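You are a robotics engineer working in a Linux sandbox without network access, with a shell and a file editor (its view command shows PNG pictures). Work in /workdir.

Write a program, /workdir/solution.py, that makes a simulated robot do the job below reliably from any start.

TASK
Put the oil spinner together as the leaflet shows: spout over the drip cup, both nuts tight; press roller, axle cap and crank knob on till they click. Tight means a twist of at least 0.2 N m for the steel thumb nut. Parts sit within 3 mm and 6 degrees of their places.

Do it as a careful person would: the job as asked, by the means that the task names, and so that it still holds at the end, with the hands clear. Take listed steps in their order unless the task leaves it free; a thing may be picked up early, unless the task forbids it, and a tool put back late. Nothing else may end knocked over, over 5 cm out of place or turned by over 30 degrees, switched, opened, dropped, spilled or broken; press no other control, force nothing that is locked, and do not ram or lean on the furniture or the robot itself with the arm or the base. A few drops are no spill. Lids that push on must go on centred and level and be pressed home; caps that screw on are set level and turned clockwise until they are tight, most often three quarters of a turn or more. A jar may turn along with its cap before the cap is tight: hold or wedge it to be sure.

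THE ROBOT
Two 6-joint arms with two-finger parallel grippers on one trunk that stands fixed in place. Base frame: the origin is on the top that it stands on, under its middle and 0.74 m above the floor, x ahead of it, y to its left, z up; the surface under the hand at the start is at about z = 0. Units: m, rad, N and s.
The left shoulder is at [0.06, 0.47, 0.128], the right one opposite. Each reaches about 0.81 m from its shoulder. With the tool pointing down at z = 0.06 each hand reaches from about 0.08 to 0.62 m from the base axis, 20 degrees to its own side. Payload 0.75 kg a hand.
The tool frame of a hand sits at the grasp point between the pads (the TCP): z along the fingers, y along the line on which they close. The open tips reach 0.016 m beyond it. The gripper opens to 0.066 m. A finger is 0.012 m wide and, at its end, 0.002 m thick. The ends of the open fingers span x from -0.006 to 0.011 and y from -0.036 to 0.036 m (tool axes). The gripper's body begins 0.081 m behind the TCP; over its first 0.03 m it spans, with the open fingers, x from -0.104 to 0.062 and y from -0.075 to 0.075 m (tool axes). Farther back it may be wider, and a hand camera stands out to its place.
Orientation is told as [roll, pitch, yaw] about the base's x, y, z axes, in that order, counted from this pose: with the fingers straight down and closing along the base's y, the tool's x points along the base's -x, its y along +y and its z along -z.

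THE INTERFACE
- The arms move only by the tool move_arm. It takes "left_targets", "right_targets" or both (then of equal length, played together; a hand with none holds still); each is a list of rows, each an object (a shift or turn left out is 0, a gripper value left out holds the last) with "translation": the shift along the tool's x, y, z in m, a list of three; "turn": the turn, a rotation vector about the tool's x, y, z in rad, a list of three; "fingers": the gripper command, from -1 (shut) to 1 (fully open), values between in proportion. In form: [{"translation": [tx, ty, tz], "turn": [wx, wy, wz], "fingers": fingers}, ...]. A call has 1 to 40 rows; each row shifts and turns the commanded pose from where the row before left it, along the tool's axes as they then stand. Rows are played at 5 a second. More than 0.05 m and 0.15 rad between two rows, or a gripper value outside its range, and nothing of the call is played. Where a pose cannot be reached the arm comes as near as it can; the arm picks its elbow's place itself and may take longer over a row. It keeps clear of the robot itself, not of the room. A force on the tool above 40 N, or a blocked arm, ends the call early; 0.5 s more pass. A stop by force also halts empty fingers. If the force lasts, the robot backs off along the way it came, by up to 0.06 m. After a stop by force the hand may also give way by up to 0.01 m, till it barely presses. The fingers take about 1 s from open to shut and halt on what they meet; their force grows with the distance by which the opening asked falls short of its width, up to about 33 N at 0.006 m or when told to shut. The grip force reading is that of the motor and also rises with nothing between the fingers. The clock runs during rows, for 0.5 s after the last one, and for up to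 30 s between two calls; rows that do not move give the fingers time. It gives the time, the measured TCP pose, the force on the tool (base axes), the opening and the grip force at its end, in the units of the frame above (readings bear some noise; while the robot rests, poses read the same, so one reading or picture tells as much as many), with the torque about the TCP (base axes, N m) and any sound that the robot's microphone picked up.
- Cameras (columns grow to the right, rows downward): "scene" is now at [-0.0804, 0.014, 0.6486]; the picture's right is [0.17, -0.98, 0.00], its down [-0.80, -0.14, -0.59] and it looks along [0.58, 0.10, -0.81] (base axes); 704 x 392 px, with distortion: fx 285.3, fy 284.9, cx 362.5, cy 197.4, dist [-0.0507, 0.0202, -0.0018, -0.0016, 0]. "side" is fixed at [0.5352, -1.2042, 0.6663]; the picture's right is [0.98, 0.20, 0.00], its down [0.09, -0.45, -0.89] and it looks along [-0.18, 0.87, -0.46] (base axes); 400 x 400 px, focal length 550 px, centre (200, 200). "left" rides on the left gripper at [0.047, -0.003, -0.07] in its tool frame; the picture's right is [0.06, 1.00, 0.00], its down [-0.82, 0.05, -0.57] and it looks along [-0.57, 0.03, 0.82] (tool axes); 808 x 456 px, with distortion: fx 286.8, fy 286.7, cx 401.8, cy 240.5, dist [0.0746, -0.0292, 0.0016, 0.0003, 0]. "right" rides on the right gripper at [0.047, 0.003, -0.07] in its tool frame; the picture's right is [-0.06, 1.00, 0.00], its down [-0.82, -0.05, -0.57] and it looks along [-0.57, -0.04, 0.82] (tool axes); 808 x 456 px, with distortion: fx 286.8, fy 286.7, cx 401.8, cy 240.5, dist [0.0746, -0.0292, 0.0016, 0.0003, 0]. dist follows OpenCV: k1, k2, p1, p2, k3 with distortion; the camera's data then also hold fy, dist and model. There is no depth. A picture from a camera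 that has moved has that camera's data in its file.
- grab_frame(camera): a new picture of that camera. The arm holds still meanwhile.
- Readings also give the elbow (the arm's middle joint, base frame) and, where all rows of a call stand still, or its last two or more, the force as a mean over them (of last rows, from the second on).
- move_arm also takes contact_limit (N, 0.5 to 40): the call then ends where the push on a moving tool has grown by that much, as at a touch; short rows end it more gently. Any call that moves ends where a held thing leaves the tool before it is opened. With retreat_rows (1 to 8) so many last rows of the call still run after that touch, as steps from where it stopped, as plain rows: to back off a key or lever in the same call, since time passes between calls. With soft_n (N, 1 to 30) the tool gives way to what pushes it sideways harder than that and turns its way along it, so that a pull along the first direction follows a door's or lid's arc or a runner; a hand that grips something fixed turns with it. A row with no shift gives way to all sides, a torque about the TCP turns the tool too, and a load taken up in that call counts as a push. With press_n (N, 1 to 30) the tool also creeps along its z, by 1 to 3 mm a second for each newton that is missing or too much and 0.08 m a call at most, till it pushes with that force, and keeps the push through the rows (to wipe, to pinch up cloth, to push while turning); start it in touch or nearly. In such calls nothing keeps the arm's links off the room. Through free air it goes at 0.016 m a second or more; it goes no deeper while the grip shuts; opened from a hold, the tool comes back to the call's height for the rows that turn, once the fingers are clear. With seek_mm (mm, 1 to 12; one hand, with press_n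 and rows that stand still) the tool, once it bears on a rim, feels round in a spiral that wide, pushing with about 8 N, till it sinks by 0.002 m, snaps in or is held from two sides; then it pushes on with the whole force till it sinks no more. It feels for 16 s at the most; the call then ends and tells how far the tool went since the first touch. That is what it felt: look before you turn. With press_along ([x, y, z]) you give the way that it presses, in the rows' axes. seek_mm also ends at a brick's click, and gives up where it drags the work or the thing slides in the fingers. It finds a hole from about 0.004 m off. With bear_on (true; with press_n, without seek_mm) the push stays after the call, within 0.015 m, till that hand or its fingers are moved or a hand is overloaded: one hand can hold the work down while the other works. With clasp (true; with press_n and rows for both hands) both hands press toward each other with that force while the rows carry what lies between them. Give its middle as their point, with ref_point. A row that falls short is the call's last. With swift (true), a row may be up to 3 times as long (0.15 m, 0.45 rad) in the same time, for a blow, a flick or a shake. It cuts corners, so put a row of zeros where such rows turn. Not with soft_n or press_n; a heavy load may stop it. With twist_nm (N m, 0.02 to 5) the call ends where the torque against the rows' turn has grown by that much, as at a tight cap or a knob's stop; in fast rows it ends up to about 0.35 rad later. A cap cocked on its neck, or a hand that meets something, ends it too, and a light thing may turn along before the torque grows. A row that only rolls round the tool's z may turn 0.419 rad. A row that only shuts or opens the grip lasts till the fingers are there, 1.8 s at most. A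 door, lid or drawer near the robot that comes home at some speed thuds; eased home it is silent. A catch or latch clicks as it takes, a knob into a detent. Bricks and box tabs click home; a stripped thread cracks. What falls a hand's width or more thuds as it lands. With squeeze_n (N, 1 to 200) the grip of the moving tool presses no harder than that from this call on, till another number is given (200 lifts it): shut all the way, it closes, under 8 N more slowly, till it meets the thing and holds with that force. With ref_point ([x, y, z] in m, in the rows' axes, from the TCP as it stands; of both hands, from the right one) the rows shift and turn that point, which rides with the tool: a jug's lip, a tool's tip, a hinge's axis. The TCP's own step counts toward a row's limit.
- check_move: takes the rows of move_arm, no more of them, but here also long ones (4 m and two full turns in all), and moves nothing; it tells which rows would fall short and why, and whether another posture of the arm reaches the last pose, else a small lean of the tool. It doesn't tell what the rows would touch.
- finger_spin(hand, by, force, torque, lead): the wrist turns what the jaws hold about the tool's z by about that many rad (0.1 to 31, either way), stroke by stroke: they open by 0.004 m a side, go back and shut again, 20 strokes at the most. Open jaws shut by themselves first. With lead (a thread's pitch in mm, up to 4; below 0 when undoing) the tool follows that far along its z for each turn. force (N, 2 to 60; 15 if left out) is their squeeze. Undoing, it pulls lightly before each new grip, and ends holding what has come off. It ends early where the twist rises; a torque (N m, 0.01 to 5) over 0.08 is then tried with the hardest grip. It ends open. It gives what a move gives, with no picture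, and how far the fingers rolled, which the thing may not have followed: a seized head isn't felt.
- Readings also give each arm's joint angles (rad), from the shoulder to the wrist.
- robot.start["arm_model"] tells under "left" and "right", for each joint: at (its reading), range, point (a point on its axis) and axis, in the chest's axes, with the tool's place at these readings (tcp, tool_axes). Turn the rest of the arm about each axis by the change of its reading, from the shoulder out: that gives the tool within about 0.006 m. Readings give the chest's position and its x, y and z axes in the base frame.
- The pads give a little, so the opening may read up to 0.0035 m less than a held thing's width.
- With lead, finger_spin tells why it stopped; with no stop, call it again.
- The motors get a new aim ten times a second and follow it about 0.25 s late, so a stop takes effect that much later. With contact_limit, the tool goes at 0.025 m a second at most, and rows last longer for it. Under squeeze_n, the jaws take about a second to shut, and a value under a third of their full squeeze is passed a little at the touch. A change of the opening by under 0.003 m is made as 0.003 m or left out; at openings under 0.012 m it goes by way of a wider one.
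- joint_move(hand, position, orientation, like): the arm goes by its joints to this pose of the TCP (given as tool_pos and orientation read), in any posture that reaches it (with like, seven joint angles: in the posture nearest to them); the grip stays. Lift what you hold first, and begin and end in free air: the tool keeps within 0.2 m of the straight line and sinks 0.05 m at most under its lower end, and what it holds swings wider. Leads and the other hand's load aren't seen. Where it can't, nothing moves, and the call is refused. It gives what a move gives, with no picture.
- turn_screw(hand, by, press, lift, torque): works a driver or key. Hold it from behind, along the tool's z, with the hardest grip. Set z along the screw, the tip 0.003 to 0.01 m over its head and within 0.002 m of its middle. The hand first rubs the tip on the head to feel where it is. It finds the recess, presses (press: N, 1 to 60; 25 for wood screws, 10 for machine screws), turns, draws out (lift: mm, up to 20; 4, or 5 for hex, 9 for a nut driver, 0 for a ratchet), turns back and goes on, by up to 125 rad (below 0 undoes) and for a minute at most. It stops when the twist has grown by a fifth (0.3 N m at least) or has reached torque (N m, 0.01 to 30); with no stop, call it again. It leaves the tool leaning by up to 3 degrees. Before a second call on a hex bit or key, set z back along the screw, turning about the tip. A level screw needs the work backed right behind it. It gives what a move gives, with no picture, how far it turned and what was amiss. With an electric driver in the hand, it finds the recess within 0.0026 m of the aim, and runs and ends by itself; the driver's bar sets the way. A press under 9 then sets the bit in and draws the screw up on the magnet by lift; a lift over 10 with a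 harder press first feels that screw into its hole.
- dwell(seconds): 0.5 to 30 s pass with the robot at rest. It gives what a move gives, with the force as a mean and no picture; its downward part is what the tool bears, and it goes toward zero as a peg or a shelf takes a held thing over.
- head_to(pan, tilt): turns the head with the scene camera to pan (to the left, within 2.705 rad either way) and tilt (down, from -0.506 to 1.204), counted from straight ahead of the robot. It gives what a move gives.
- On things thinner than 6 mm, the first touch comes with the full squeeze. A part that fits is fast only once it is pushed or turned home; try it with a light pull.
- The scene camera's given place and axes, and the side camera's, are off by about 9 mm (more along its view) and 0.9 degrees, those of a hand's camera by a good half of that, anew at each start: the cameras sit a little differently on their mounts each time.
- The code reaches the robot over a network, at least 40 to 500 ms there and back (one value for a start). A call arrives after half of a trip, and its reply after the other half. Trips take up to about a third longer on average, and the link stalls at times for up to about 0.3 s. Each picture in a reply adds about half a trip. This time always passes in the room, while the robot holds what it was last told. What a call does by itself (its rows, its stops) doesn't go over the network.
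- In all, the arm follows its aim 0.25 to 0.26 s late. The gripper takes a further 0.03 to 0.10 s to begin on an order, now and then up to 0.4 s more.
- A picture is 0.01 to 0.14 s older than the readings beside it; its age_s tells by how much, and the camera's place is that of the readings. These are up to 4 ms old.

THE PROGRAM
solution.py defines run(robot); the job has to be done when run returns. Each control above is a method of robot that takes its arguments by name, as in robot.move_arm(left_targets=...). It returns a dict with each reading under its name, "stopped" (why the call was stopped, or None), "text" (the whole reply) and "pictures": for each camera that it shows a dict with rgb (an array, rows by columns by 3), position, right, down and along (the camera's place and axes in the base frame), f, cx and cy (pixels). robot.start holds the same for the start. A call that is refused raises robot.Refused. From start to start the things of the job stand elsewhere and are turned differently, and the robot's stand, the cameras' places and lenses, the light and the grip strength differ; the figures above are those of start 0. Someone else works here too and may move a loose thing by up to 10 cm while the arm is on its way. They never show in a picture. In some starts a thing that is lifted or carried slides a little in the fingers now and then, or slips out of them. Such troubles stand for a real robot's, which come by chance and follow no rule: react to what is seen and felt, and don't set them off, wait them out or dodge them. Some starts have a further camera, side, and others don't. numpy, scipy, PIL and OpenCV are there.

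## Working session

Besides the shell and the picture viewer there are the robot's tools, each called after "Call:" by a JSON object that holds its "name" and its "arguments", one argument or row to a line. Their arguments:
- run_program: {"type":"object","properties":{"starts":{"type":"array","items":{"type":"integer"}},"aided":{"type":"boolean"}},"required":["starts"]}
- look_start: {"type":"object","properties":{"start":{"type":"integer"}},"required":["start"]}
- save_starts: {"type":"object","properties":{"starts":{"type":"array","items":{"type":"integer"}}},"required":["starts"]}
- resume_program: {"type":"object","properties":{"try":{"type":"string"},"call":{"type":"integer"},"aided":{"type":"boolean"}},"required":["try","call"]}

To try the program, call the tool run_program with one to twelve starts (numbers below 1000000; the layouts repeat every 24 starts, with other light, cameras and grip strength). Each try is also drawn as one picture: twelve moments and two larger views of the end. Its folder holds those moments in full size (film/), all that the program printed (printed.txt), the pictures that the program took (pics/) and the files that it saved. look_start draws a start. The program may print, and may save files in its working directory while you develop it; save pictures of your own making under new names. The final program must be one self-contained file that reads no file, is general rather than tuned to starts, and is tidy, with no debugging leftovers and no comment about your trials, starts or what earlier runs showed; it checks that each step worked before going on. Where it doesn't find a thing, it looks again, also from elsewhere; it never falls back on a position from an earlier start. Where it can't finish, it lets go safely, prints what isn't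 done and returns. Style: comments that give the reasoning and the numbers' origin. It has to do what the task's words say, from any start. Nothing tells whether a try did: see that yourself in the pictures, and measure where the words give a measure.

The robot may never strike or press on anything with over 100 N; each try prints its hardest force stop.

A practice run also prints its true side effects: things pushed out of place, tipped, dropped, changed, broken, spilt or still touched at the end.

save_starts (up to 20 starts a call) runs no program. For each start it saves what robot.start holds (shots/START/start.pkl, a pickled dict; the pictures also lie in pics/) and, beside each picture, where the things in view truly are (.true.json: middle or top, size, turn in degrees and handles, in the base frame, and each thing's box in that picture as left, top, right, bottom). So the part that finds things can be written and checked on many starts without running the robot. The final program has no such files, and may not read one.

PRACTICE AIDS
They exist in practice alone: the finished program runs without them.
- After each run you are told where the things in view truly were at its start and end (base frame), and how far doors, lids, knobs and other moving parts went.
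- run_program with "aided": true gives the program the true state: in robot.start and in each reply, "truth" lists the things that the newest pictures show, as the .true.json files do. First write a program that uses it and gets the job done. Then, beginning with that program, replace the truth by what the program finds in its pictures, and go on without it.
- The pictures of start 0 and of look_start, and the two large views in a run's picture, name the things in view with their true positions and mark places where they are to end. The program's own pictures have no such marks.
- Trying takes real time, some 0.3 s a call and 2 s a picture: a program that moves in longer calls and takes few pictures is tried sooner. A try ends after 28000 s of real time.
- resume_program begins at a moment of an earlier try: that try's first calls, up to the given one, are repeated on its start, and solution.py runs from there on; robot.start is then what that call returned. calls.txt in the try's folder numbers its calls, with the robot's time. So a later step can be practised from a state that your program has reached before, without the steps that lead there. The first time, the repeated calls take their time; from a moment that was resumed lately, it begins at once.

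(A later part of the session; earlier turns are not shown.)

```bash
cd /workdir && ls && wc -l src/* && ls runs | tail -20
```

```text
build.py
dev
pics
runs
shots
solution.py
src
start0
   117 src/a_head.py
   282 src/b_shapes.py
   166 src/c_vision.py
   335 src/d_find.py
   262 src/e_arm.py
   331 src/f_plan.py
   367 src/g_bench.py
   641 src/h_job.py
    12 src/i_run.py
  2513 total
039_start4
039_start5
039_start6
039_start8
040_start0
040_start10
040_start2
040_start5
040_start6
040_start7
040_start8
040_start9
041_start0
042_start10
043_start0
043_start11
043_start3
043_start4
043_start5
043_start9
```

```bash
cd /workdir && cat src/a_head.py src/b_shapes.py
```

```text
"""Puts the oil spinner together.

The leaflet's order: bush and cup, drum, basket, lid, two sleeves, bar, two nuts, wheel and roller, cap and knob.

The holes leave about half a millimetre of play, while the arms' readings are off by millimetres and degrees.
So each arm first measures its own errors by looking at the spinner's base from several sides. After that every
part is measured by the hand's camera on the table, in the fingers and in its place, by fitting its outline
to the picture. A part that one grip cannot take all the way is set down and taken again, by either hand.

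Frames are 4 x 4 matrices, in metres; shapes are given in millimetres.
"""
from contextlib import suppress
from dataclasses import dataclass
from functools import cached_property

import cv2
import numpy as np
from numpy.lib.stride_tricks import sliding_window_view
from scipy.optimize import least_squares
from scipy.spatial import ConvexHull, cKDTree
from scipy.spatial.transform import Rotation

MM = 1e-3
DEG = np.pi / 180
EYE = np.eye(4)
X, Y, Z = 0, 1, 2


class Mishap(Exception):
    """A step went wrong in a way that looking again and starting it anew may mend."""


# ---------------------------------------------------------------- frames

def frame(turn=np.eye(3), place=(0, 0, 0)):
    result = np.eye(4)
    result[:3, :3], result[:3, 3] = turn, place
    return result


def shift(x=0.0, y=0.0, z=0.0):
    """A shift, or an array of them."""
    place = np.stack(np.broadcast_arrays(x, y, z), -1)
    result = np.tile(EYE, place.shape[:-1] + (1, 1))
    result[..., :3, 3] = place
    return result


def spin(axis, angle):
    """A turn about a coordinate axis, or an array of them."""
    result = np.tile(EYE, np.shape(angle) + (1, 1))
    i, j = (axis + 1) % 3, (axis + 2) % 3
    result[..., i, i] = result[..., j, j] = np.cos(angle)
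    result[..., j, i], result[..., i, j] = np.sin(angle), -np.sin(angle)
    return result


def nudge(step):
    """The frame of a rotation vector followed by a shift (six numbers)."""
    return frame(Rotation.from_rotvec(step[:3]).as_matrix(), step[3:])


def step_of(pose):
    """The inverse of nudge, also for an array of frames."""
    return np.concatenate([Rotation.from_matrix(pose[..., :3, :3]).as_rotvec(), pose[..., :3, 3]], -1)


def inv(pose):
    result = np.zeros_like(pose)
    result[..., :3, :3] = np.swapaxes(pose[..., :3, :3], -1, -2)
    result[..., :3, 3:] = -result[..., :3, :3] @ pose[..., :3, 3:]
    result[..., 3, 3] = 1
    return result


def apply(pose, points):
    """Points (n x 3, or a single one) carried by a frame or by each of an array of frames."""
    points = np.asarray(points, float)
    moved = np.atleast_2d(points) @ np.swapaxes(pose[..., :3, :3], -1, -2) + pose[..., None, :3, 3]
    return moved[..., 0, :] if points.ndim == 1 else moved


def about(point, motion):
    """The motion, given in the room's axes, with its turn centred on the point."""
    return shift(*point) @ motion @ shift(*-np.asarray(point))


def length(vectors):
    return np.linalg.norm(vectors, axis=-1)


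def unit(vectors):
    return vectors / (length(vectors)[..., None] + 1e-12)


def span(low, high, step):
    """Evenly spaced values with both ends, at most one step apart."""
    return np.linspace(low, high, max(int(np.ceil((high - low) / step - 1e-9)), 1) + 1)


def grid(*axes):
    return [values.ravel() for values in np.meshgrid(*axes, indexing="ij")]


def yaw_of(pose):
    return np.arctan2(pose[1, 0], pose[0, 0])


def flattened(pose):
    """The pose as it would stand on the table."""
    return shift(*pose[:2, 3]) @ spin(Z, yaw_of(pose))


def lean_of(pose):
    return np.arccos(np.clip(pose[2, 2], -1, 1))


# ---------------------------------------------------------------- shapes

def ring(radius, height, count):
    """Points of a level circle and its tangents."""
    angle = np.arange(count) * 2 * np.pi / count
    cos, sin, flat = np.cos(angle), np.sin(angle), np.zeros(count)
    return np.c_[radius * cos, radius * sin, flat + height], np.c_[-sin, cos, flat]


def line(start, end, density):
    """Points of a straight edge and its tangents."""
    count = int(np.clip(length(end - start) * density, 3, 60))
    return np.linspace(start, end, count), np.tile(unit(end - start), (count, 1))


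class Tube:
    """An upright cylinder, perhaps bored or tapered.

    edges names those that show well in pictures: t and b for the outer rims at top and bottom, i and j for
    the bore's, s for the two sides. A rim that is not sharp shows further in, by the bevel. A dome is the radius
    of a top rim that is well rounded; where it does not bound the outline, it shows as a change of shading.
    """

    def __init__(self, radius, bottom, top, edges="tsb", bore=0.0, foot=None, bevel=0.0, dome=0.0, at=(0, 0, 0), turn=EYE):
        self.radius, self.bottom, self.top = radius * MM, bottom * MM, top * MM
        self.bore, self.bevel, self.dome, self.foot = bore * MM, bevel * MM, dome * MM, (foot or radius) * MM
        self.edges, self.pose = edges, shift(*np.array(at) * MM) @ turn
        self.ball = np.array([0, 0, (top + bottom) / 2, np.hypot(radius, (top - bottom) / 2)]) * MM

    def outline(self, eye, density):
        cut = self.dome or self.bevel
        rims = {"t": (self.radius - cut, self.top - cut), "i": (self.bore, self.top),
                "b": (self.foot - self.bevel, self.bottom + self.bevel), "j": (self.bore, self.bottom)}
        found = [ring(radius, height, int(np.clip(2 * np.pi * radius * density, 12, 120)))
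                 for key, (radius, height) in rims.items() if key in self.edges]
        if self.dome:
            points, tangents = found[0]
            out = unit(np.cross(tangents, points - eye))    # to where the line of sight grazes the rounding
            out *= np.sign((out * points)[:, :2].sum(1, keepdims=True))
            shading = unit(unit(points * (1, 1, 0)) + (0, 0, 1.5))
            found[0] = points + self.dome * np.where(out[:, Z:] > 0, out, shading), tangents
        level = self.foot + (self.radius - self.foot) * (eye[Z] - self.bottom) / (self.top - self.bottom)
        if "s" in self.edges and abs(level) < length(eye[:2]):
            for side in (-1, 1):
                angle = np.arctan2(eye[Y], eye[X]) + side * np.arccos(level / length(eye[:2]))
                out = np.array([np.cos(angle), np.sin(angle), 0])
                low, high = self.foot * out + [0, 0, self.bottom], self.radius * out + [0, 0, self.top - self.dome]
                found.append(line(0.92 * low + 0.08 * high, 0.08 * low + 0.92 * high, density))
        return found

    def hides(self, eye, points):
        slack = 0.25 * MM + 1.2 * self.bevel + 0.25 * self.dome    # keeps a shape from hiding its own edges
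        ray = points - eye
        rise = np.where(abs(ray[:, Z]) < 1e-9, 1e-9, ray[:, Z])
        ends = np.sort([(self.bottom + slack - eye[Z]) / rise, (self.top - slack - eye[Z]) / rise], axis=0)
        first, last = np.maximum(ends[0], 0), np.minimum(ends[1], 1)
        nearest = np.clip(-(ray[:, :2] @ eye[:2]) / (length(ray[:, :2]) ** 2 + 1e-12), first, last)
        taper = (self.radius - self.foot) / (self.top - self.bottom)
        radii = [length(eye[:2] + t[:, None] * ray[:, :2]) + taper * (self.top - eye[Z] - t * rise) for t in (first, last, nearest)]
        in_bore = np.maximum(*radii[:2]) < self.bore + slack if self.bore else False
        return (first < last) & (np.min(radii, 0) < self.radius - slack) & np.logical_not(in_bore)

    def surface(self, step):
        rings = [(np.interp(z, (self.bottom, self.top), (self.foot, self.radius)), z)
                 for z in span(self.bottom, self.top, step)]
        rings += [(radius, self.top) for radius in span(self.bore, self.radius, step)[:-1]]
        return np.vstack([ring(radius, z, max(int(2 * np.pi * radius / step), 6))[0] for radius, z in rings])


class Bead(Tube):
    """A rolled rim. Its outer outline shows all round, the inner one only before the inside of its vessel."""

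    def __init__(self, radius, top, thickness):
        super().__init__(radius, top - thickness, top, bore=radius - thickness, bevel=thickness / 4)

    def outline(self, eye, density):
        half = (self.top - self.bottom) / 2
        points, tangents = ring(self.radius - half, self.top - half, int(np.clip(2 * np.pi * self.radius * density, 12, 120)))
        out = half * unit(np.cross(points - eye, tangents)) * np.sign(eye[Z] - self.top)
        near = ((eye - points) * points)[:, :2].sum(1) > 0
        return [(points + out, tangents), ((points - out)[near], tangents[near])]


class Slab:
    """A plate with a convex plan, corners anticlockwise. Its edges are used short of the rounded corners."""

    def __init__(self, corners, bottom, top, edges="t", corner=2.0, pose=EYE):
        self.corners, self.bottom, self.top = np.array(corners) * MM, bottom * MM, top * MM
        self.edges, self.corner, self.pose = edges, corner * MM, pose
        self.ahead = unit(np.roll(self.corners, -1, 0) - self.corners)
        out = np.c_[self.ahead[:, Y], -self.ahead[:, X], np.zeros(len(corners))]
        self.normals = np.vstack([out, (0, 0, 1), (0, 0, -1)])
        self.offsets = np.r_[(out[:, :2] * self.corners).sum(1), self.top, -self.bottom]
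        middle = self.corners.mean(0)
        self.ball = np.r_[middle, self.top, length(self.corners - middle).max() + self.top - self.bottom]

    def outline(self, eye, density):
        starts = self.corners + self.corner * self.ahead
        ends = np.roll(self.corners, -1, 0) - self.corner * self.ahead
        return [line(np.r_[start, z], np.r_[end, z], density) for start, end in zip(starts, ends)
                for key, z in (("t", self.top), ("b", self.bottom)) if key in self.edges]

    def hides(self, eye, points):
        rate = (points - eye) @ self.normals.T + 1e-12
        crossing = (self.offsets - 0.3 * MM - self.normals @ eye) / rate
        return np.where(rate < 0, crossing, 0).max(1).clip(0) < np.where(rate > 0, crossing, 1).min(1).clip(None, 1)

    def surface(self, step):
        plan = np.column_stack(grid(*map(span, self.corners.min(0), self.corners.max(0), (step, step))))
        plan = plan[(plan @ self.normals[:-2, :2].T <= self.offsets[:-2] + 1e-6).all(1)]
        return np.vstack([np.c_[plan, np.full(len(plan), z)] for z in (self.bottom, self.top)])


class Wire:
    """A straight edge that hides nothing."""

    pose, ball = EYE, np.zeros(4)

    def __init__(self, start, end):
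        self.start, self.end = np.array(start) * MM, np.array(end) * MM

    def outline(self, eye, density):
        return [line(self.start, self.end, density)]

    def hides(self, eye, points):
        return np.zeros(len(points), bool)


class Body:
    """A rigid set of shapes. Each has a frame, and a ball (middle and radius) that encloses it."""

    def __init__(self, *shapes):
        self.shapes = [(shape, shape.pose) for shape in shapes]

    def joined(self, others):
        """This body with others, each given with its frame."""
        result = Body()
        result.shapes = self.shapes + [(shape, pose @ own) for body, pose in others for shape, own in body.shapes]
        return result

    def outline(self, eye, density):
        """The points of the edges that the eye sees, and their tangents."""
        found = [(apply(pose, points), tangents @ pose[:3, :3].T)
                 for (shape, pose), own_eye in zip(self.shapes, apply(self.backs, eye))
                 for points, tangents in shape.outline(own_eye, density)]
        points, tangents = (np.vstack(column) for column in zip(*found))
        seen = ~self.hides(eye, points)
        return points[seen], tangents[seen]

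    def hides(self, eye, points):
        hidden = np.zeros(len(points), bool)
        if self.shapes and len(points):
            to_balls = self.balls[:, :3] - eye
            in_line = unit(points - eye) @ to_balls.T > np.sqrt(abs(length(to_balls) ** 2 - self.balls[:, 3] ** 2))
            in_line |= length(to_balls) < self.balls[:, 3]
            for k in np.flatnonzero(in_line.any(0)):
                some, back = in_line[:, k], self.backs[k]
                hidden[some] |= self.shapes[k][0].hides(apply(back, eye), apply(back, points[some]))
        return hidden

    @cached_property
    def backs(self):
        return inv(np.array([pose for _, pose in self.shapes]))

    @cached_property
    def balls(self):
        return np.array([[*pose[:3, :3] @ shape.ball[:3] + pose[:3, 3], shape.ball[3]] for shape, pose in self.shapes])

    def surface(self, step):
        return np.vstack([apply(pose, shape.surface(step)) for shape, pose in self.shapes])

    @cached_property
    def cloud(self):
        """Points on the surface, closer together than a finger is wide."""
        return self.surface(7 * MM)


def box(x0, x1, y0, y1):
    return [(x0, y0), (x1, y0), (x1, y1), (x0, y1)]


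# ---------------------------------------------------------------- the parts

# All sizes were measured by fitting these shapes to close pictures of the parts. A part's frame lies under its
# axis as it stands. The base's frame lies under the centre pin, x towards the wheel's side, the cup towards -y.
POST, AXLE, CRANK, CUP_RING = 112.0, 51.4, 29.1, -108.4

BASE = Body(
    Slab([(-40, -141.8), (40, -141.8), (129.6, -50), (129.6, 59.7), (-129.6, 59.7), (-129.6, -50)], 0, 12.6, corner=12),
    Slab(box(-100.4, -43.7, -70.4, -45.7), 14, 14.1),                                   # label
    Tube(24.2, 14, 15.9, "t", at=(0, CUP_RING, 0)),
    Tube(42, 14, 47, ""), Tube(50, 47, 49.5, "t"),                                      # pedestal
    Tube(12.5, 49.5, 63.4, "t"), Tube(4, 63.4, 101, "s"),                               # collar and centre pin
    *[shape for side in (-1, 1) for shape in (
        Tube(8.5, 14, 107.2, "ts", at=(side * POST, 0, 0)),                             # post
        Tube(3.9, 107.2, 168, "s", at=(side * POST, 0, 0)),                             # its stud
        Tube(3.1, 29, 65, "s", at=(side * 10.2, -76.8, 0)))])                           # fork for the spout

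# The leaflet leans back from its foot edge (its frame, x away from the robot); its stand ends 193 mm behind.
# The sheet is 420 mm wide. Its place is found to 10 mm only, so it is taken that much wider and thicker.
LEAFLET = Body(Slab(box(0, 308, -220, 220), -1, 10, pose=shift(z=5 * MM) @ spin(Y, -59 * DEG)))
LEAFLET_DEPTH = 193 * MM

UPRIGHT, LYING, UPTURNED = 0.0, 90 * DEG, 180 * DEG
HEADINGS = np.arange(0, 360, 15) * DEG
AT_AXIS = tuple((0, 0, heading) for heading in HEADINGS)
AT_DRUM_WALL = tuple((69 * np.cos(a), 69 * np.sin(a), a + side * 90 * DEG) for a in HEADINGS for side in (-1, 1))
ACROSS_BAR = tuple((x, 0, heading) for x in (0, 20, -20) for heading in (0, 180 * DEG))


@dataclass(eq=False)
class Part:
    name: str
    body: Body                  # its first shape has the part's colour
    colour: str
    width: float                # mm between the pads
    floor: float                # mm above the part's foot that the fingertips go down to
    grips: tuple = AT_AXIS      # where in its plan the pads may close (mm), and the hand's heading there
    rests: tuple = (UPRIGHT,)   # the leans at which it can rest on the table, the usual one first
    mark: Body = None           # the detail that tells which way it faces
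    turns: tuple = ()           # the turns that change nothing but the mark's place
    is_round: bool = True       # whether its turn about its own axis is of no account
    squeeze: float = 200.0      # N; 200 is the gripper's full force
    pad: float = 4.0            # mm along the tool's x at which it is held; the pads' middle unless it has to spin

    @cached_property
    def height(self):
        return self.body.cloud[:, Z].max()

    @cached_property
    def radius(self):
        return length(self.body.cloud[:, :2]).max()

    @cached_property
    def centre(self):
        """Roughly its centre of mass."""
        return np.array([0, 0, self.body.cloud[:, Z].mean()])

    @cached_property
    def face(self):
        """Points on the coloured shape."""
        return Body(self.body.shapes[0][0]).surface(max(self.radius / 8, 2.5 * MM))

    def resting(self, lean):
        """The part's frame as it rests with that lean, its middle over the origin."""
        pose = spin(Y, lean) @ shift(z=-self.height / 2)
        return shift(z=-apply(pose, self.body.cloud)[:, Z].min()) @ pose


ANY_YAW, HALF_TURN = spin(Z, np.arange(0, 360, 1.5) * DEG), spin(Z, np.r_[0, np.pi])
SPOUT = Tube(6, 72, 96, "ts", at=(0, 0, 8), turn=spin(X, 90 * DEG))
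AXLE_PIN = Tube(4, 10, 41, "ts", bevel=0.5, at=(AXLE, 0, 0))
CRANK_PIN = Tube(3, 11.2, 25, "ts", bevel=0.5, at=(CRANK, 0, 0))
HOLE = Body(Tube(3.5, 0, 0.1, "b"), Tube(40, -3, 3, "", 8))    # the hood keeps grazing views from counting


def push_on(name, tube, colour, floor, rests=(UPRIGHT, LYING)):
    """A cylinder with a blind hole in its foot."""
    return Part(name, Body(tube), colour, 2 * tube.radius / MM, floor, rests=rests, mark=HOLE,
                turns=np.array([EYE, shift(z=tube.top) @ spin(Y, UPTURNED)]))


BUSH = Part("bearing bush", Body(Tube(11, 0, 10, "tsbij", 4.45, bevel=0.2)), "white", 22, 2, rests=(UPRIGHT, LYING))
CUP = Part("drip cup", Body(Tube(24.4, 0, 27.4, "b", 23.6, foot=21.6), Tube(20.2, 0, 1.35, "t"), Bead(25.2, 28.2, 1.6)),
           "yellow", 49, 14, rests=(UPRIGHT, LYING), squeeze=8)
DRUM = Part("drum", Body(Tube(70, 0, 80, "tis", 67.9), Tube(69, 0, 2, "", 13.3), Tube(16.5, 2, 13.1, "ti", 13.3), SPOUT),
            "steel", 2, 58, AT_DRUM_WALL, mark=Body(SPOUT), turns=ANY_YAW, is_round=False)
BASKET = Part("basket", Body(Tube(58, 0, 44.6, "tisb", 54.8), Tube(57, 0, 2, ""), Tube(9, 2, 44.6, "ts"),
                             Tube(4, 44.6, 96, "ts", bevel=0.5)), "orange", 8, 72)
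LID = Part("lid", Body(Tube(15, 9.5, 21.3, "tsbi", 4.95, bevel=0.3), Tube(72, 6, 9, "t", 4.95), Tube(66, 0, 6, "", 64)),
           "black", 29.6, 11.5)
SLEEVE = Part("spacer sleeve", Body(Tube(9, 0, 40, "tsbij", 4.45, bevel=0.2)), "black", 18, 22, rests=(UPRIGHT, LYING))
BAR = Part("bridge bar", Body(Slab(box(-128, 128, -18, 18), 0, 10, "tb", 3), AXLE_PIN,
                              *[Tube(radius, 9.9, 10, "t", at=(x, 0, 0)) for x, radius in ((-POST, 4.5), (0, 5.2), (POST, 4.5))]),
           "green", 36, 1.5, ACROSS_BAR, mark=Body(AXLE_PIN), turns=HALF_TURN, is_round=False)
NUT = Part("thumb nut", Body(Tube(12.3, 3.5, 14, "tsbi", 4.2), Tube(8, 0, 3.5, "bj", 4.2)), "steel", 25.2, 4,
           rests=(UPRIGHT, LYING), pad=0)
WHEEL = Part("hand wheel", Body(Tube(37.2, 0, 11.2, "t"), Tube(40, 2.6, 9.4, "tb"), Tube(9.9, 11.2, 22, "tis", 4.43), CRANK_PIN),
             "red", 19.8, 13, mark=Body(CRANK_PIN), turns=ANY_YAW, is_round=False)
ROLLER = push_on("drive roller", Tube(11, 0, 18, bevel=0.3), "blue", 5)
CAP = push_on("axle cap", Tube(9, 0, 13, bevel=0.1, dome=2.8), "white", 3)
KNOB = push_on("crank knob", Tube(9, 0, 36, bevel=0.2, dome=3.5), "tan", 16, rests=(LYING, UPRIGHT))
```

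```bash
cd /workdir && cat src/g_bench.py
```

```text
# ---------------------------------------------------------------- the bench

# How far off the arms may be, from the robot's description: the shoulder's frame, the joints' zeros, the camera.
ERROR_SPREAD = np.repeat([0.3 * DEG, 4 * MM, 2.5 * DEG, 2.5 * DEG, 0.6 * DEG, 5 * MM], 3)
SIGHT = unit(np.array([-0.36, 0, 0.93]))    # tool frame: the middle of what the open fingers leave in view
CALIBRATION_VIEWS = 8

# Places (x, y) that the left hand looks at to see its half of the table, and then to see behind things.
LOOKOUTS = [(0.5, 0.05), (0.52, 0.33), (0.32, 0.3), (0.1, 0.2)]
FURTHER_LOOKOUTS = [(0.2, 0.02), (0.4, 0.18), (0.6, 0.22), (0.45, 0.48), (0.26, 0.46), (0.1, 0.33)]


def whitener(weight, turn, place):
    """Scales a pose's error to unit size, given a fit's weight and what no picture can better."""
    floor = np.diag(np.repeat([turn, place], 3) ** 2)
    return np.linalg.cholesky(np.linalg.inv(np.linalg.inv(weight + np.eye(6)) + floor)).T


class Bench:
    """The robot at its table, and what is known of the things on it."""

    def __init__(self, robot):
        self.link = Link(robot)
        self.arms = [Arm(self.link, side) for side in ("left", "right")]
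        self.base = self.leaflet = None
        self.head = None    # where the head's camera truly is, once the survey is over
        self.loose, self.fitted = [], []
        self.last_seen = np.array([0.3, 0.0, 0.0])    # where a search for a lost part begins
        self.tumbled = set()                          # the parts that may have fallen over
        self.vanished = []                            # things that a near view did not bear out
        self.random = np.random.default_rng(0)
        self.robot_cloud = ROBOT.surface(12 * MM)

    def things(self, without=None):
        """Bodies and poses (room) of all that is on the table."""
        return ([(BASE, self.base)] + [(t.part.body, self.base @ t.pose) for t in self.fitted if t is not without]
                + [(t.part.body, t.pose) for t in self.loose if t is not without])

    def assembly(self, without=None):
        """The base and what is fitted to it, as one body."""
        return BASE.joined([(thing.part.body, thing.pose) for thing in self.fitted if thing is not without])

    @property
    def fixtures(self):
        return [(LEAFLET, self.leaflet), (ROBOT, EYE)]

    def around(self, thing=None):
        """All that could hide the thing, as one body."""
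        return Body().joined(self.things(thing) + self.fixtures)

    def room(self, without=None, things=None):
        clouds = [apply(pose, body.cloud) for body, pose in things or self.things(without)]
        return Room(np.vstack(clouds + [self.robot_cloud, apply(self.leaflet, LEAFLET.surface(15 * MM))]),
                    apply(self.leaflet, (LEAFLET_DEPTH, 0, 0))[X])

    # ------------------------------------------------------------ getting about

    def home(self, arm):
        """Joint angles at which the arm is out of the other's way and hides nothing from the head."""
        return arm.solve(arm.root @ shift(0.2, 0, 0.19) @ DOWNWARD)[0]

    def travel(self, arm, goal, opening=None):
        """Takes the hand, and what it holds, to the joint angles by a free way; the other arm makes room first."""
        for other in self.arms:
            if other is not arm and abs(other.angles - self.home(other)).max() > 10 * DEG:
                self.follow_way(other, self.home(other))
        self.follow_way(arm, goal, opening)

    def approach(self, arm, goal, lift, opening=None):
        """Takes the hand to a place straight above the goal."""
        self.travel(arm, arm.solve(shift(z=lift) @ goal)[0], opening)
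        arm.errand = goal, lift

    def go_home(self):
        for arm in self.arms:
            self.follow_way(arm, self.home(arm))

    def follow_way(self, arm, goal, opening=None):
        if arm.adrift:
            with suppress(Mishap):    # it is refused near the robot itself; the guess will do to get away
                arm.take_aim()
        load = arm.held and Hull.round_load(arm.held.part, arm.held.pose)
        stations = self.room().way(arm, goal, max(arm.opening, opening or 0), load)
        if stations is None:
            raise Mishap(f"no free way for the {arm.side} hand")
        if len(stations) > 1:
            arm.drive(arm.swept(stations, 0.7 if load else 1.0), opening=opening)

    def viewpoints(self, arm, point, distances, height=0.0):
        """Free joint angles from which the hand's camera has the point in the clear, and the camera's places."""
        bearing = np.arctan2(*(point - arm.root[:3, 3])[1::-1])
        heading, tilt, roll, distance = grid(bearing + span(-120, 120, 20) * DEG, span(-30, 45, 15) * DEG,
                                             span(-30, 30, 15) * DEG, distances)
        hands = spin(Z, heading) @ spin(Y, -tilt) @ spin(X, roll) @ DOWNWARD
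        eyes = point - distance[:, None] * (hands[:, :3, :3] @ SIGHT)
        hands[:, :3, 3] = eyes - hands[:, :3, :3] @ arm.mount[:3, 3]
        angles, spare = arm.solve(hands)
        usable = (spare > 10 * MM) & (abs(angles[:, 3]) < 1.0) & (hands[:, Z, 3] > height)
        gaps, heights = self.room().gap(arm, angles[usable], FULL_OPENING)
        usable[usable] = (gaps > FAR_ENOUGH - MM) & (heights > 50 * MM)
        return angles[usable], eyes[usable]

    # ------------------------------------------------------------ the arms' errors

    def sight_fingers(self, arm):
        """Where the fingers are, seen from the hand's camera; this tells how the camera sits on the hand."""
        view = arm.look()
        view.pose, view.mount = arm.mount, None
        fingers = Body(*[Wire(*edge) for side in (-1, 1) for edge in finger_edges(view.opening, side)])
        roll, x, y, z = grid(span(-2, 2, 1) * DEG, *[span(-9, 9, 1.5) * MM] * 3)
        light = view.tones[..., 0]
        outlines = np.maximum(light, 0.7 * np.median(light[:150]))    # blots out the edges within the dark fingers
        pose = view.best_motion(fingers, EYE, shift(x, y, z) @ spin(Z, roll), image=outlines, blur=1.5)
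        found = fit([view], fingers, pose, (2, 2, 2, 10, 10, 10), reach=6, pivot=EYE)
        return [(inv(view.pose) @ found.pose, whitener(found.weight, 0.05 * DEG, 0.15 * MM))] * int(found.support > 0.6)

    def sight_base(self, view, doubt):
        """The base as the view shows it, when the camera may point wrong by doubt (degrees)."""
        green = view.tones[..., 2] - 1.5 * view.tones[..., 1]
        pitch, yaw, roll = grid(*[span(-doubt, doubt, 0.8) * DEG] * 2, span(-doubt / 2, doubt / 2, 2) * DEG)
        motions = view.pose @ spin(X, pitch) @ spin(Y, yaw) @ spin(Z, roll) @ inv(view.pose)
        return fit([view], BASE, view.best_motion(BASE, self.base, motions, image=green, blur=2), (5, 5, 5, 30, 30, 30), reach=12)

    def calibrate(self):
        """Measures both arms' errors and the base's place by looking at the base from many postures."""
        fingers, sights, views = {arm: [] for arm in self.arms}, {arm: [] for arm in self.arms}, []
        for arm in self.arms:
            for opening in (45 * MM, 25 * MM, FULL_OPENING):
                arm.grip(opening)
                fingers[arm] += self.sight_fingers(arm)
                self.solve_errors(fingers, sights)
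        for arm in self.arms:
            # High enough to clear the posts (168 mm) even with the errors still unknown.
            angles, _ = self.viewpoints(arm, apply(self.base, (0, -0.03, 0.04)), (0.27, 0.36), height=0.22)
            chosen = [angles[length(angles - angles.mean(0)).argmin()]]
            while len(chosen) < CALIBRATION_VIEWS + 4:    # unlike postures, and some to spare
                chosen.append(angles[length((angles[:, None] - chosen) * [2, 2, 1.5, 1, 1, 0.5]).min(1).argmax()])
            spare = chosen[CALIBRATION_VIEWS:]
            for goal in chosen[:1] + sorted(chosen[1:CALIBRATION_VIEWS], key=lambda goal: goal[5]) + spare:
                if len(sights[arm]) < CALIBRATION_VIEWS:
                    self.travel(arm, goal)
                    view = arm.look()
                    found = self.sight_base(view, (12, 7, 4)[min(len(sights[arm]), 2)])
                    note("sight", arm.side, found.support, found.count, step_of(inv(self.base) @ found.pose) / np.repeat([DEG, MM], 3))
                    if found.support > 0.5 and found.count > 100:
                        sights[arm].append((view.angles, inv(view.pose) @ found.pose, whitener(found.weight, 0.07 * DEG, 0.4 * MM)))
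                        self.solve_errors(fingers, sights)
                    views.append((arm, view))
            if len(sights[arm]) < CALIBRATION_VIEWS - 3:
                raise Mishap(f"the {arm.side} hand's camera does not make out the base")
        if self.solve_errors(fingers, sights) > 1.6:    # twice the usual
            raise Mishap("the sights of the base do not agree")
        for arm, view in views:
            arm.place_view(view)
        return [view for _, view in views]

    def solve_errors(self, fingers, sights):
        """The arms' errors and the base's place on the table that explain all sights best; gives the misfit."""
        def misfit(values):
            base = shift(*values[:2]) @ spin(Z, values[2])
            result = [(values[:3] - start[:3]) / [0.1, 0.1, 0.3]]
            for arm, errors in zip(self.arms, values[3:].reshape(2, -1)):
                arm.set_errors(errors)
                result += [errors / ERROR_SPREAD] + [scale @ step_of(arm.mount @ seen) for seen, scale in fingers[arm]]
                if sights[arm]:
                    angles, seen, scale = map(np.array, zip(*sights[arm]))
                    stray = step_of(about(-base[:3, 3], arm.pose_at(angles) @ arm.mount @ seen @ inv(base)))
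                    result.append((scale @ stray[..., None]).ravel())
            return np.concatenate(result)

        start = np.r_[self.base[:2, 3], yaw_of(self.base), self.arms[0].errors, self.arms[1].errors]
        values = least_squares(misfit, start, loss="soft_l1", f_scale=2, x_scale=0.01, max_nfev=30).x
        self.base = shift(*values[:2]) @ spin(Z, values[2])
        note("solve", np.sqrt(np.mean(misfit(values) ** 2)))
        return np.sqrt(np.mean(np.minimum(misfit(values) ** 2, 16)))    # a single bad sight is outvoted

    # ------------------------------------------------------------ keeping track of the base

    def track_base(self, views, screen, least=2 * MM):
        """Follows the base, which slides if a hand pushes it; gives whether the views make it out.

        Only the base's own edges count, as the parts on it have play. One close view places it to about a
        millimetre, which is no better than it is known; so a change of less than least is let be.
        """
        others, spread = screen.joined(self.things()[1:]), (0.01, 0.01, 0.5, 2, 2, 0.5)
        found = fit(views, BASE, self.base, spread, others, reach=4)
        if found.support < 0.5 and found.count > 100:
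            x, y, yaw = grid(*[span(-10, 10, 1.5) * MM] * 2, span(-4, 4, 1) * DEG)
            pose = views[0].best_motion(BASE, self.base, about(self.base[:3, 3], shift(x, y) @ spin(Z, yaw)), others)
            other = fit(views, BASE, pose, spread, others, reach=4)
            note("   wide base", found.support, other.support)
            found = other if other.support > found.support + 0.15 else found
        seen = found.support > 0.4 and found.support * found.count > 55
        posts = [(-POST * MM, 0, 0), (POST * MM, 0, 0)]
        moved = length(apply(flattened(found.pose), posts) - apply(self.base, posts)).max()
        note("base", found.support, found.count, step_of(inv(self.base) @ found.pose)[2:] / [DEG, MM, MM, MM], moved / MM)
        if seen and moved > least:
            note("BASE MOVED", moved / MM)
            self.base = flattened(found.pose)
        return seen

    def spot_base(self):
        """Follows the base with the head's camera if it is far from where it was; gives whether it is."""
        scene = View(self.link.picture("scene"))
        scene.pose = self.head
        here = fit([scene], self.assembly(), self.base, (0.1, 0.1, 0.5, 1.5, 1.5, 1), reach=2)
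        there = here if here.support > 0.55 else find_base(scene, self.assembly())
        note("spot", here.support, there.support)
        moved = there.support > max(here.support + 0.15, 0.3)
        self.base = flattened(there.pose) if moved else self.base
        return moved

    def follow_base(self):
        """Makes sure where the base is: roughly with the head's camera, finely with those of the empty hands."""
        self.spot_base()
        views = [view for arm in self.arms for view in self.look_at(arm, apply(self.base, (0, -0.04, 0)), 0.23)]
        if views:
            self.track_base(views, Body(), 0.8 * MM)

    # ------------------------------------------------------------ looking for things

    def look_at(self, arm, point, height=0.13):
        """Views (one, or none) of a point from as nearly above as may be, with the hand over the tallest part."""
        angles, eyes = self.viewpoints(arm, point, (max(0.3, height + 0.14),), height)
        if not len(angles):
            return []
        price = -2 * unit(eyes - point)[:, Z] + 0.15 * length(angles - arm.angles) + 0.2 * length(angles[:, 3::2])
        self.travel(arm, angles[price.argmin()], FULL_OPENING)
        return [arm.look()]

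    def lookouts(self, places):
        return [(arm, np.array([x, side * y, 0])) for arm, side in zip(self.arms[::-1], (-1, 1)) for x, y in places]

    def spot_parts(self, parts, views):
        """Things for those of the parts that the views show."""
        found = find(parts, views, self.things() + self.fixtures, Body().joined(self.fixtures[:1]), self.tumbled)
        for thing in found:
            note("found", thing.part.name, thing.merit, thing.middle, thing.lean)
            if thing.part in (BAR, WHEEL, ROLLER, CAP) and thing.lean == UPRIGHT:    # marks that show from above
                others = [(other.part.body, other.pose) for other in found if other is not thing]
                orient(thing, nearest_views(views, thing.middle, 3), self.around().joined(others))
        return found

    def survey(self, parts):
        """Finds the base and the leaflet with the head's camera, then the arms' errors, then the parts."""
        for arm in self.arms if self.base is None else []:    # at the start the hands are high above everything
            arm.take_aim()
            arm.drive(arm.swept([arm.angles, self.home(arm)]))
        for pan, tilt in ((0.0, 0.95), (0.3, 0.8), (-0.3, 0.8), (0.0, 1.15)):
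            self.link.call("head_to", pan=pan, tilt=tilt)
            scene = View(self.link.picture("scene"))
            found = find_base(scene, BASE)
            if found.support > 0.45:
                break
        else:
            raise Mishap("the spinner's base is nowhere to be seen")
        self.base, self.loose, eye = flattened(found.pose), [], inv(found.pose) @ scene.pose
        scene.pose = self.base @ eye    # the base tells how the head's camera truly points
        self.leaflet = find_leaflet(scene)
        views = self.calibrate()
        scene.pose = self.base @ eye
        self.leaflet = find_leaflet(scene)
        for arm, point in self.lookouts(LOOKOUTS):
            views += self.look_at(arm, point)
        self.loose = self.spot_parts(parts, views)
        self.head = scene.pose

    def look_round(self, point):
        """Views of a point from five unlike sides, with the hands above anything that may lie on the spinner."""
        places = [(arm, angles, unit(eye - point)) for arm in self.arms
                  for angles, eye in zip(*self.viewpoints(arm, point, (0.28, 0.36), 0.23))]
        if not places:
            return []
        sides = np.array([side for _, _, side in places]) + self.random.normal(0, 0.05, (len(places), 3))
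        chosen = [sides[:, Z].argmax()]
        while len(chosen) < 5:
            chosen.append((length(sides[:, None] - sides[chosen]).min(1) * sides[:, Z]).argmax())
        views = []
        for arm, angles, _ in sorted((places[k] for k in chosen), key=lambda place: (place[0].side, place[1][5])):
            self.travel(arm, angles, FULL_OPENING)
            views.append(arm.look())
        return views

    def lose(self, part, place):
        self.tumbled.add(part)
        self.last_seen = place

    def hunt(self, part, near):
        """The part in whatever pose it lies near a point, as a list of one thing or none."""
        views = self.look_round(np.r_[near[:2], 0.05])
        dump("hunt", views, [part], near, self.things(), self.leaflet)
        return find_fallen(part, views, self.things(), Body().joined(self.fixtures), near) if views else []

    def sightings(self, parts):
        """Things for the parts, first from where one was last seen and then from farther and farther away."""
        near = self.last_seen
        for part in self.tumbled.intersection(parts):
            yield from self.hunt(part, near)
        nearest = min(self.arms, key=lambda arm: length(arm.root[:3, 3] - near))
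        places = sorted(self.lookouts(LOOKOUTS + FURTHER_LOOKOUTS), key=lambda place: length(place[1] - near))
        for arm, point in [(nearest, near * (1, 1, 0))] + places:
            views = self.look_at(arm, point) if parts else []
            for thing in self.spot_parts(parts, views) if views else []:
                yield from self.hunt(thing.part, thing.middle) if thing.part in self.tumbled else [thing]

    def search(self, parts):
        """Adds the parts to the loose things. A faint one, or one that has misled before, waits for a better."""
        doubtful = []
        for thing in self.sightings(parts):
            note("sighted", thing.part.name, thing.merit, thing.middle, lean_of(thing.pose) / DEG, thing.askew)
            worth = thing.merit - 0.2 * sum(other.part is thing.part and overlap(other, thing) for other in self.vanished)
            if worth < CERTAIN:
                doubtful.append((worth, thing))
            elif thing.part in parts:
                parts.remove(thing.part)
                self.loose.append(thing)
        for _, thing in sorted(doubtful, key=lambda doubt: -doubt[0]):
            if thing.part in parts and not any(overlap(thing, other) for other in self.loose):
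                parts.remove(thing.part)
                self.loose.append(thing)
        self.tumbled.update(parts)

    def look_closely(self, thing, mark, turns, others):
        """A view from where a mark on the thing would show best, over the turns that it may have."""
        turns, choices = turns[::len(turns) // 12 + 1], []
        for arm in self.arms:
            angles, eyes = self.viewpoints(arm, thing.middle, np.array([0.14, 0.18, 0.23]) + thing.part.radius)
            for k in self.random.permutation(len(eyes))[:160]:
                seen = len(mark_outlines(thing, mark, turns, eyes[k], 500, others)[0]) / length(eyes[k] - thing.middle)
                choices.append((seen / (1 + 0.04 * length(angles[k] - arm.angles) + 0.1 * abs(angles[k, 3])), arm, angles[k]))
        if not choices:
            raise Mishap(f"no hand gets a view of the {thing.part.name}")
        _, arm, angles = max(choices, key=lambda choice: choice[0])
        self.travel(arm, angles, FULL_OPENING)
        return arm.look()

    def inspect(self, thing):
        """Looks at the thing from one side after another until it is plain which way it faces."""
        views, turns = [], thing.part.turns
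        for _ in range(5):
            views.append(self.look_closely(thing, thing.part.mark, turns, self.around(thing)))
            self.measure(thing, views[-1])
            turns = orient(thing, views, self.around(thing))
            if thing.oriented:
                return
        raise Mishap(f"cannot tell which way the {thing.part.name} faces")

    def measure(self, thing, view):
        """Corrects a loose thing's place from a near view, or forgets it if it is no longer there."""
        others = self.around(thing)
        if len(view.outline(thing.part.body, thing.pose, others)[0]) > 30:
            seen = weigh(view, thing, others, 8, height=1.5 if thing.part.radius > 50 * MM else 0.2)    # size tells distance
            note("measure", thing.part.name, seen.merit, (seen.middle - thing.middle) / MM)
            show(view, [(thing.part.body, seen.pose)])
            # The farther off the best fit lies, the likelier it is one to a shadow.
            if seen.merit < CONVINCING * (0.7 + length(seen.middle - thing.middle) / (10 * MM)):
                self.loose.remove(thing)
                self.vanished.append(thing)
                self.last_seen = thing.middle
                raise Mishap(f"the {thing.part.name} is no longer where it was")
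            thing.pose = seen.pose
            if thing.part.mark is HOLE: note("   hole", hole_votes(view, thing, others))
            if thing.oriented and thing.part.mark is HOLE and np.diff(hole_votes(view, thing, others)) > 0.6:
                thing.pose = thing.pose @ thing.part.turns[1]
                raise Mishap(f"the {thing.part.name} lies the other way round")
```

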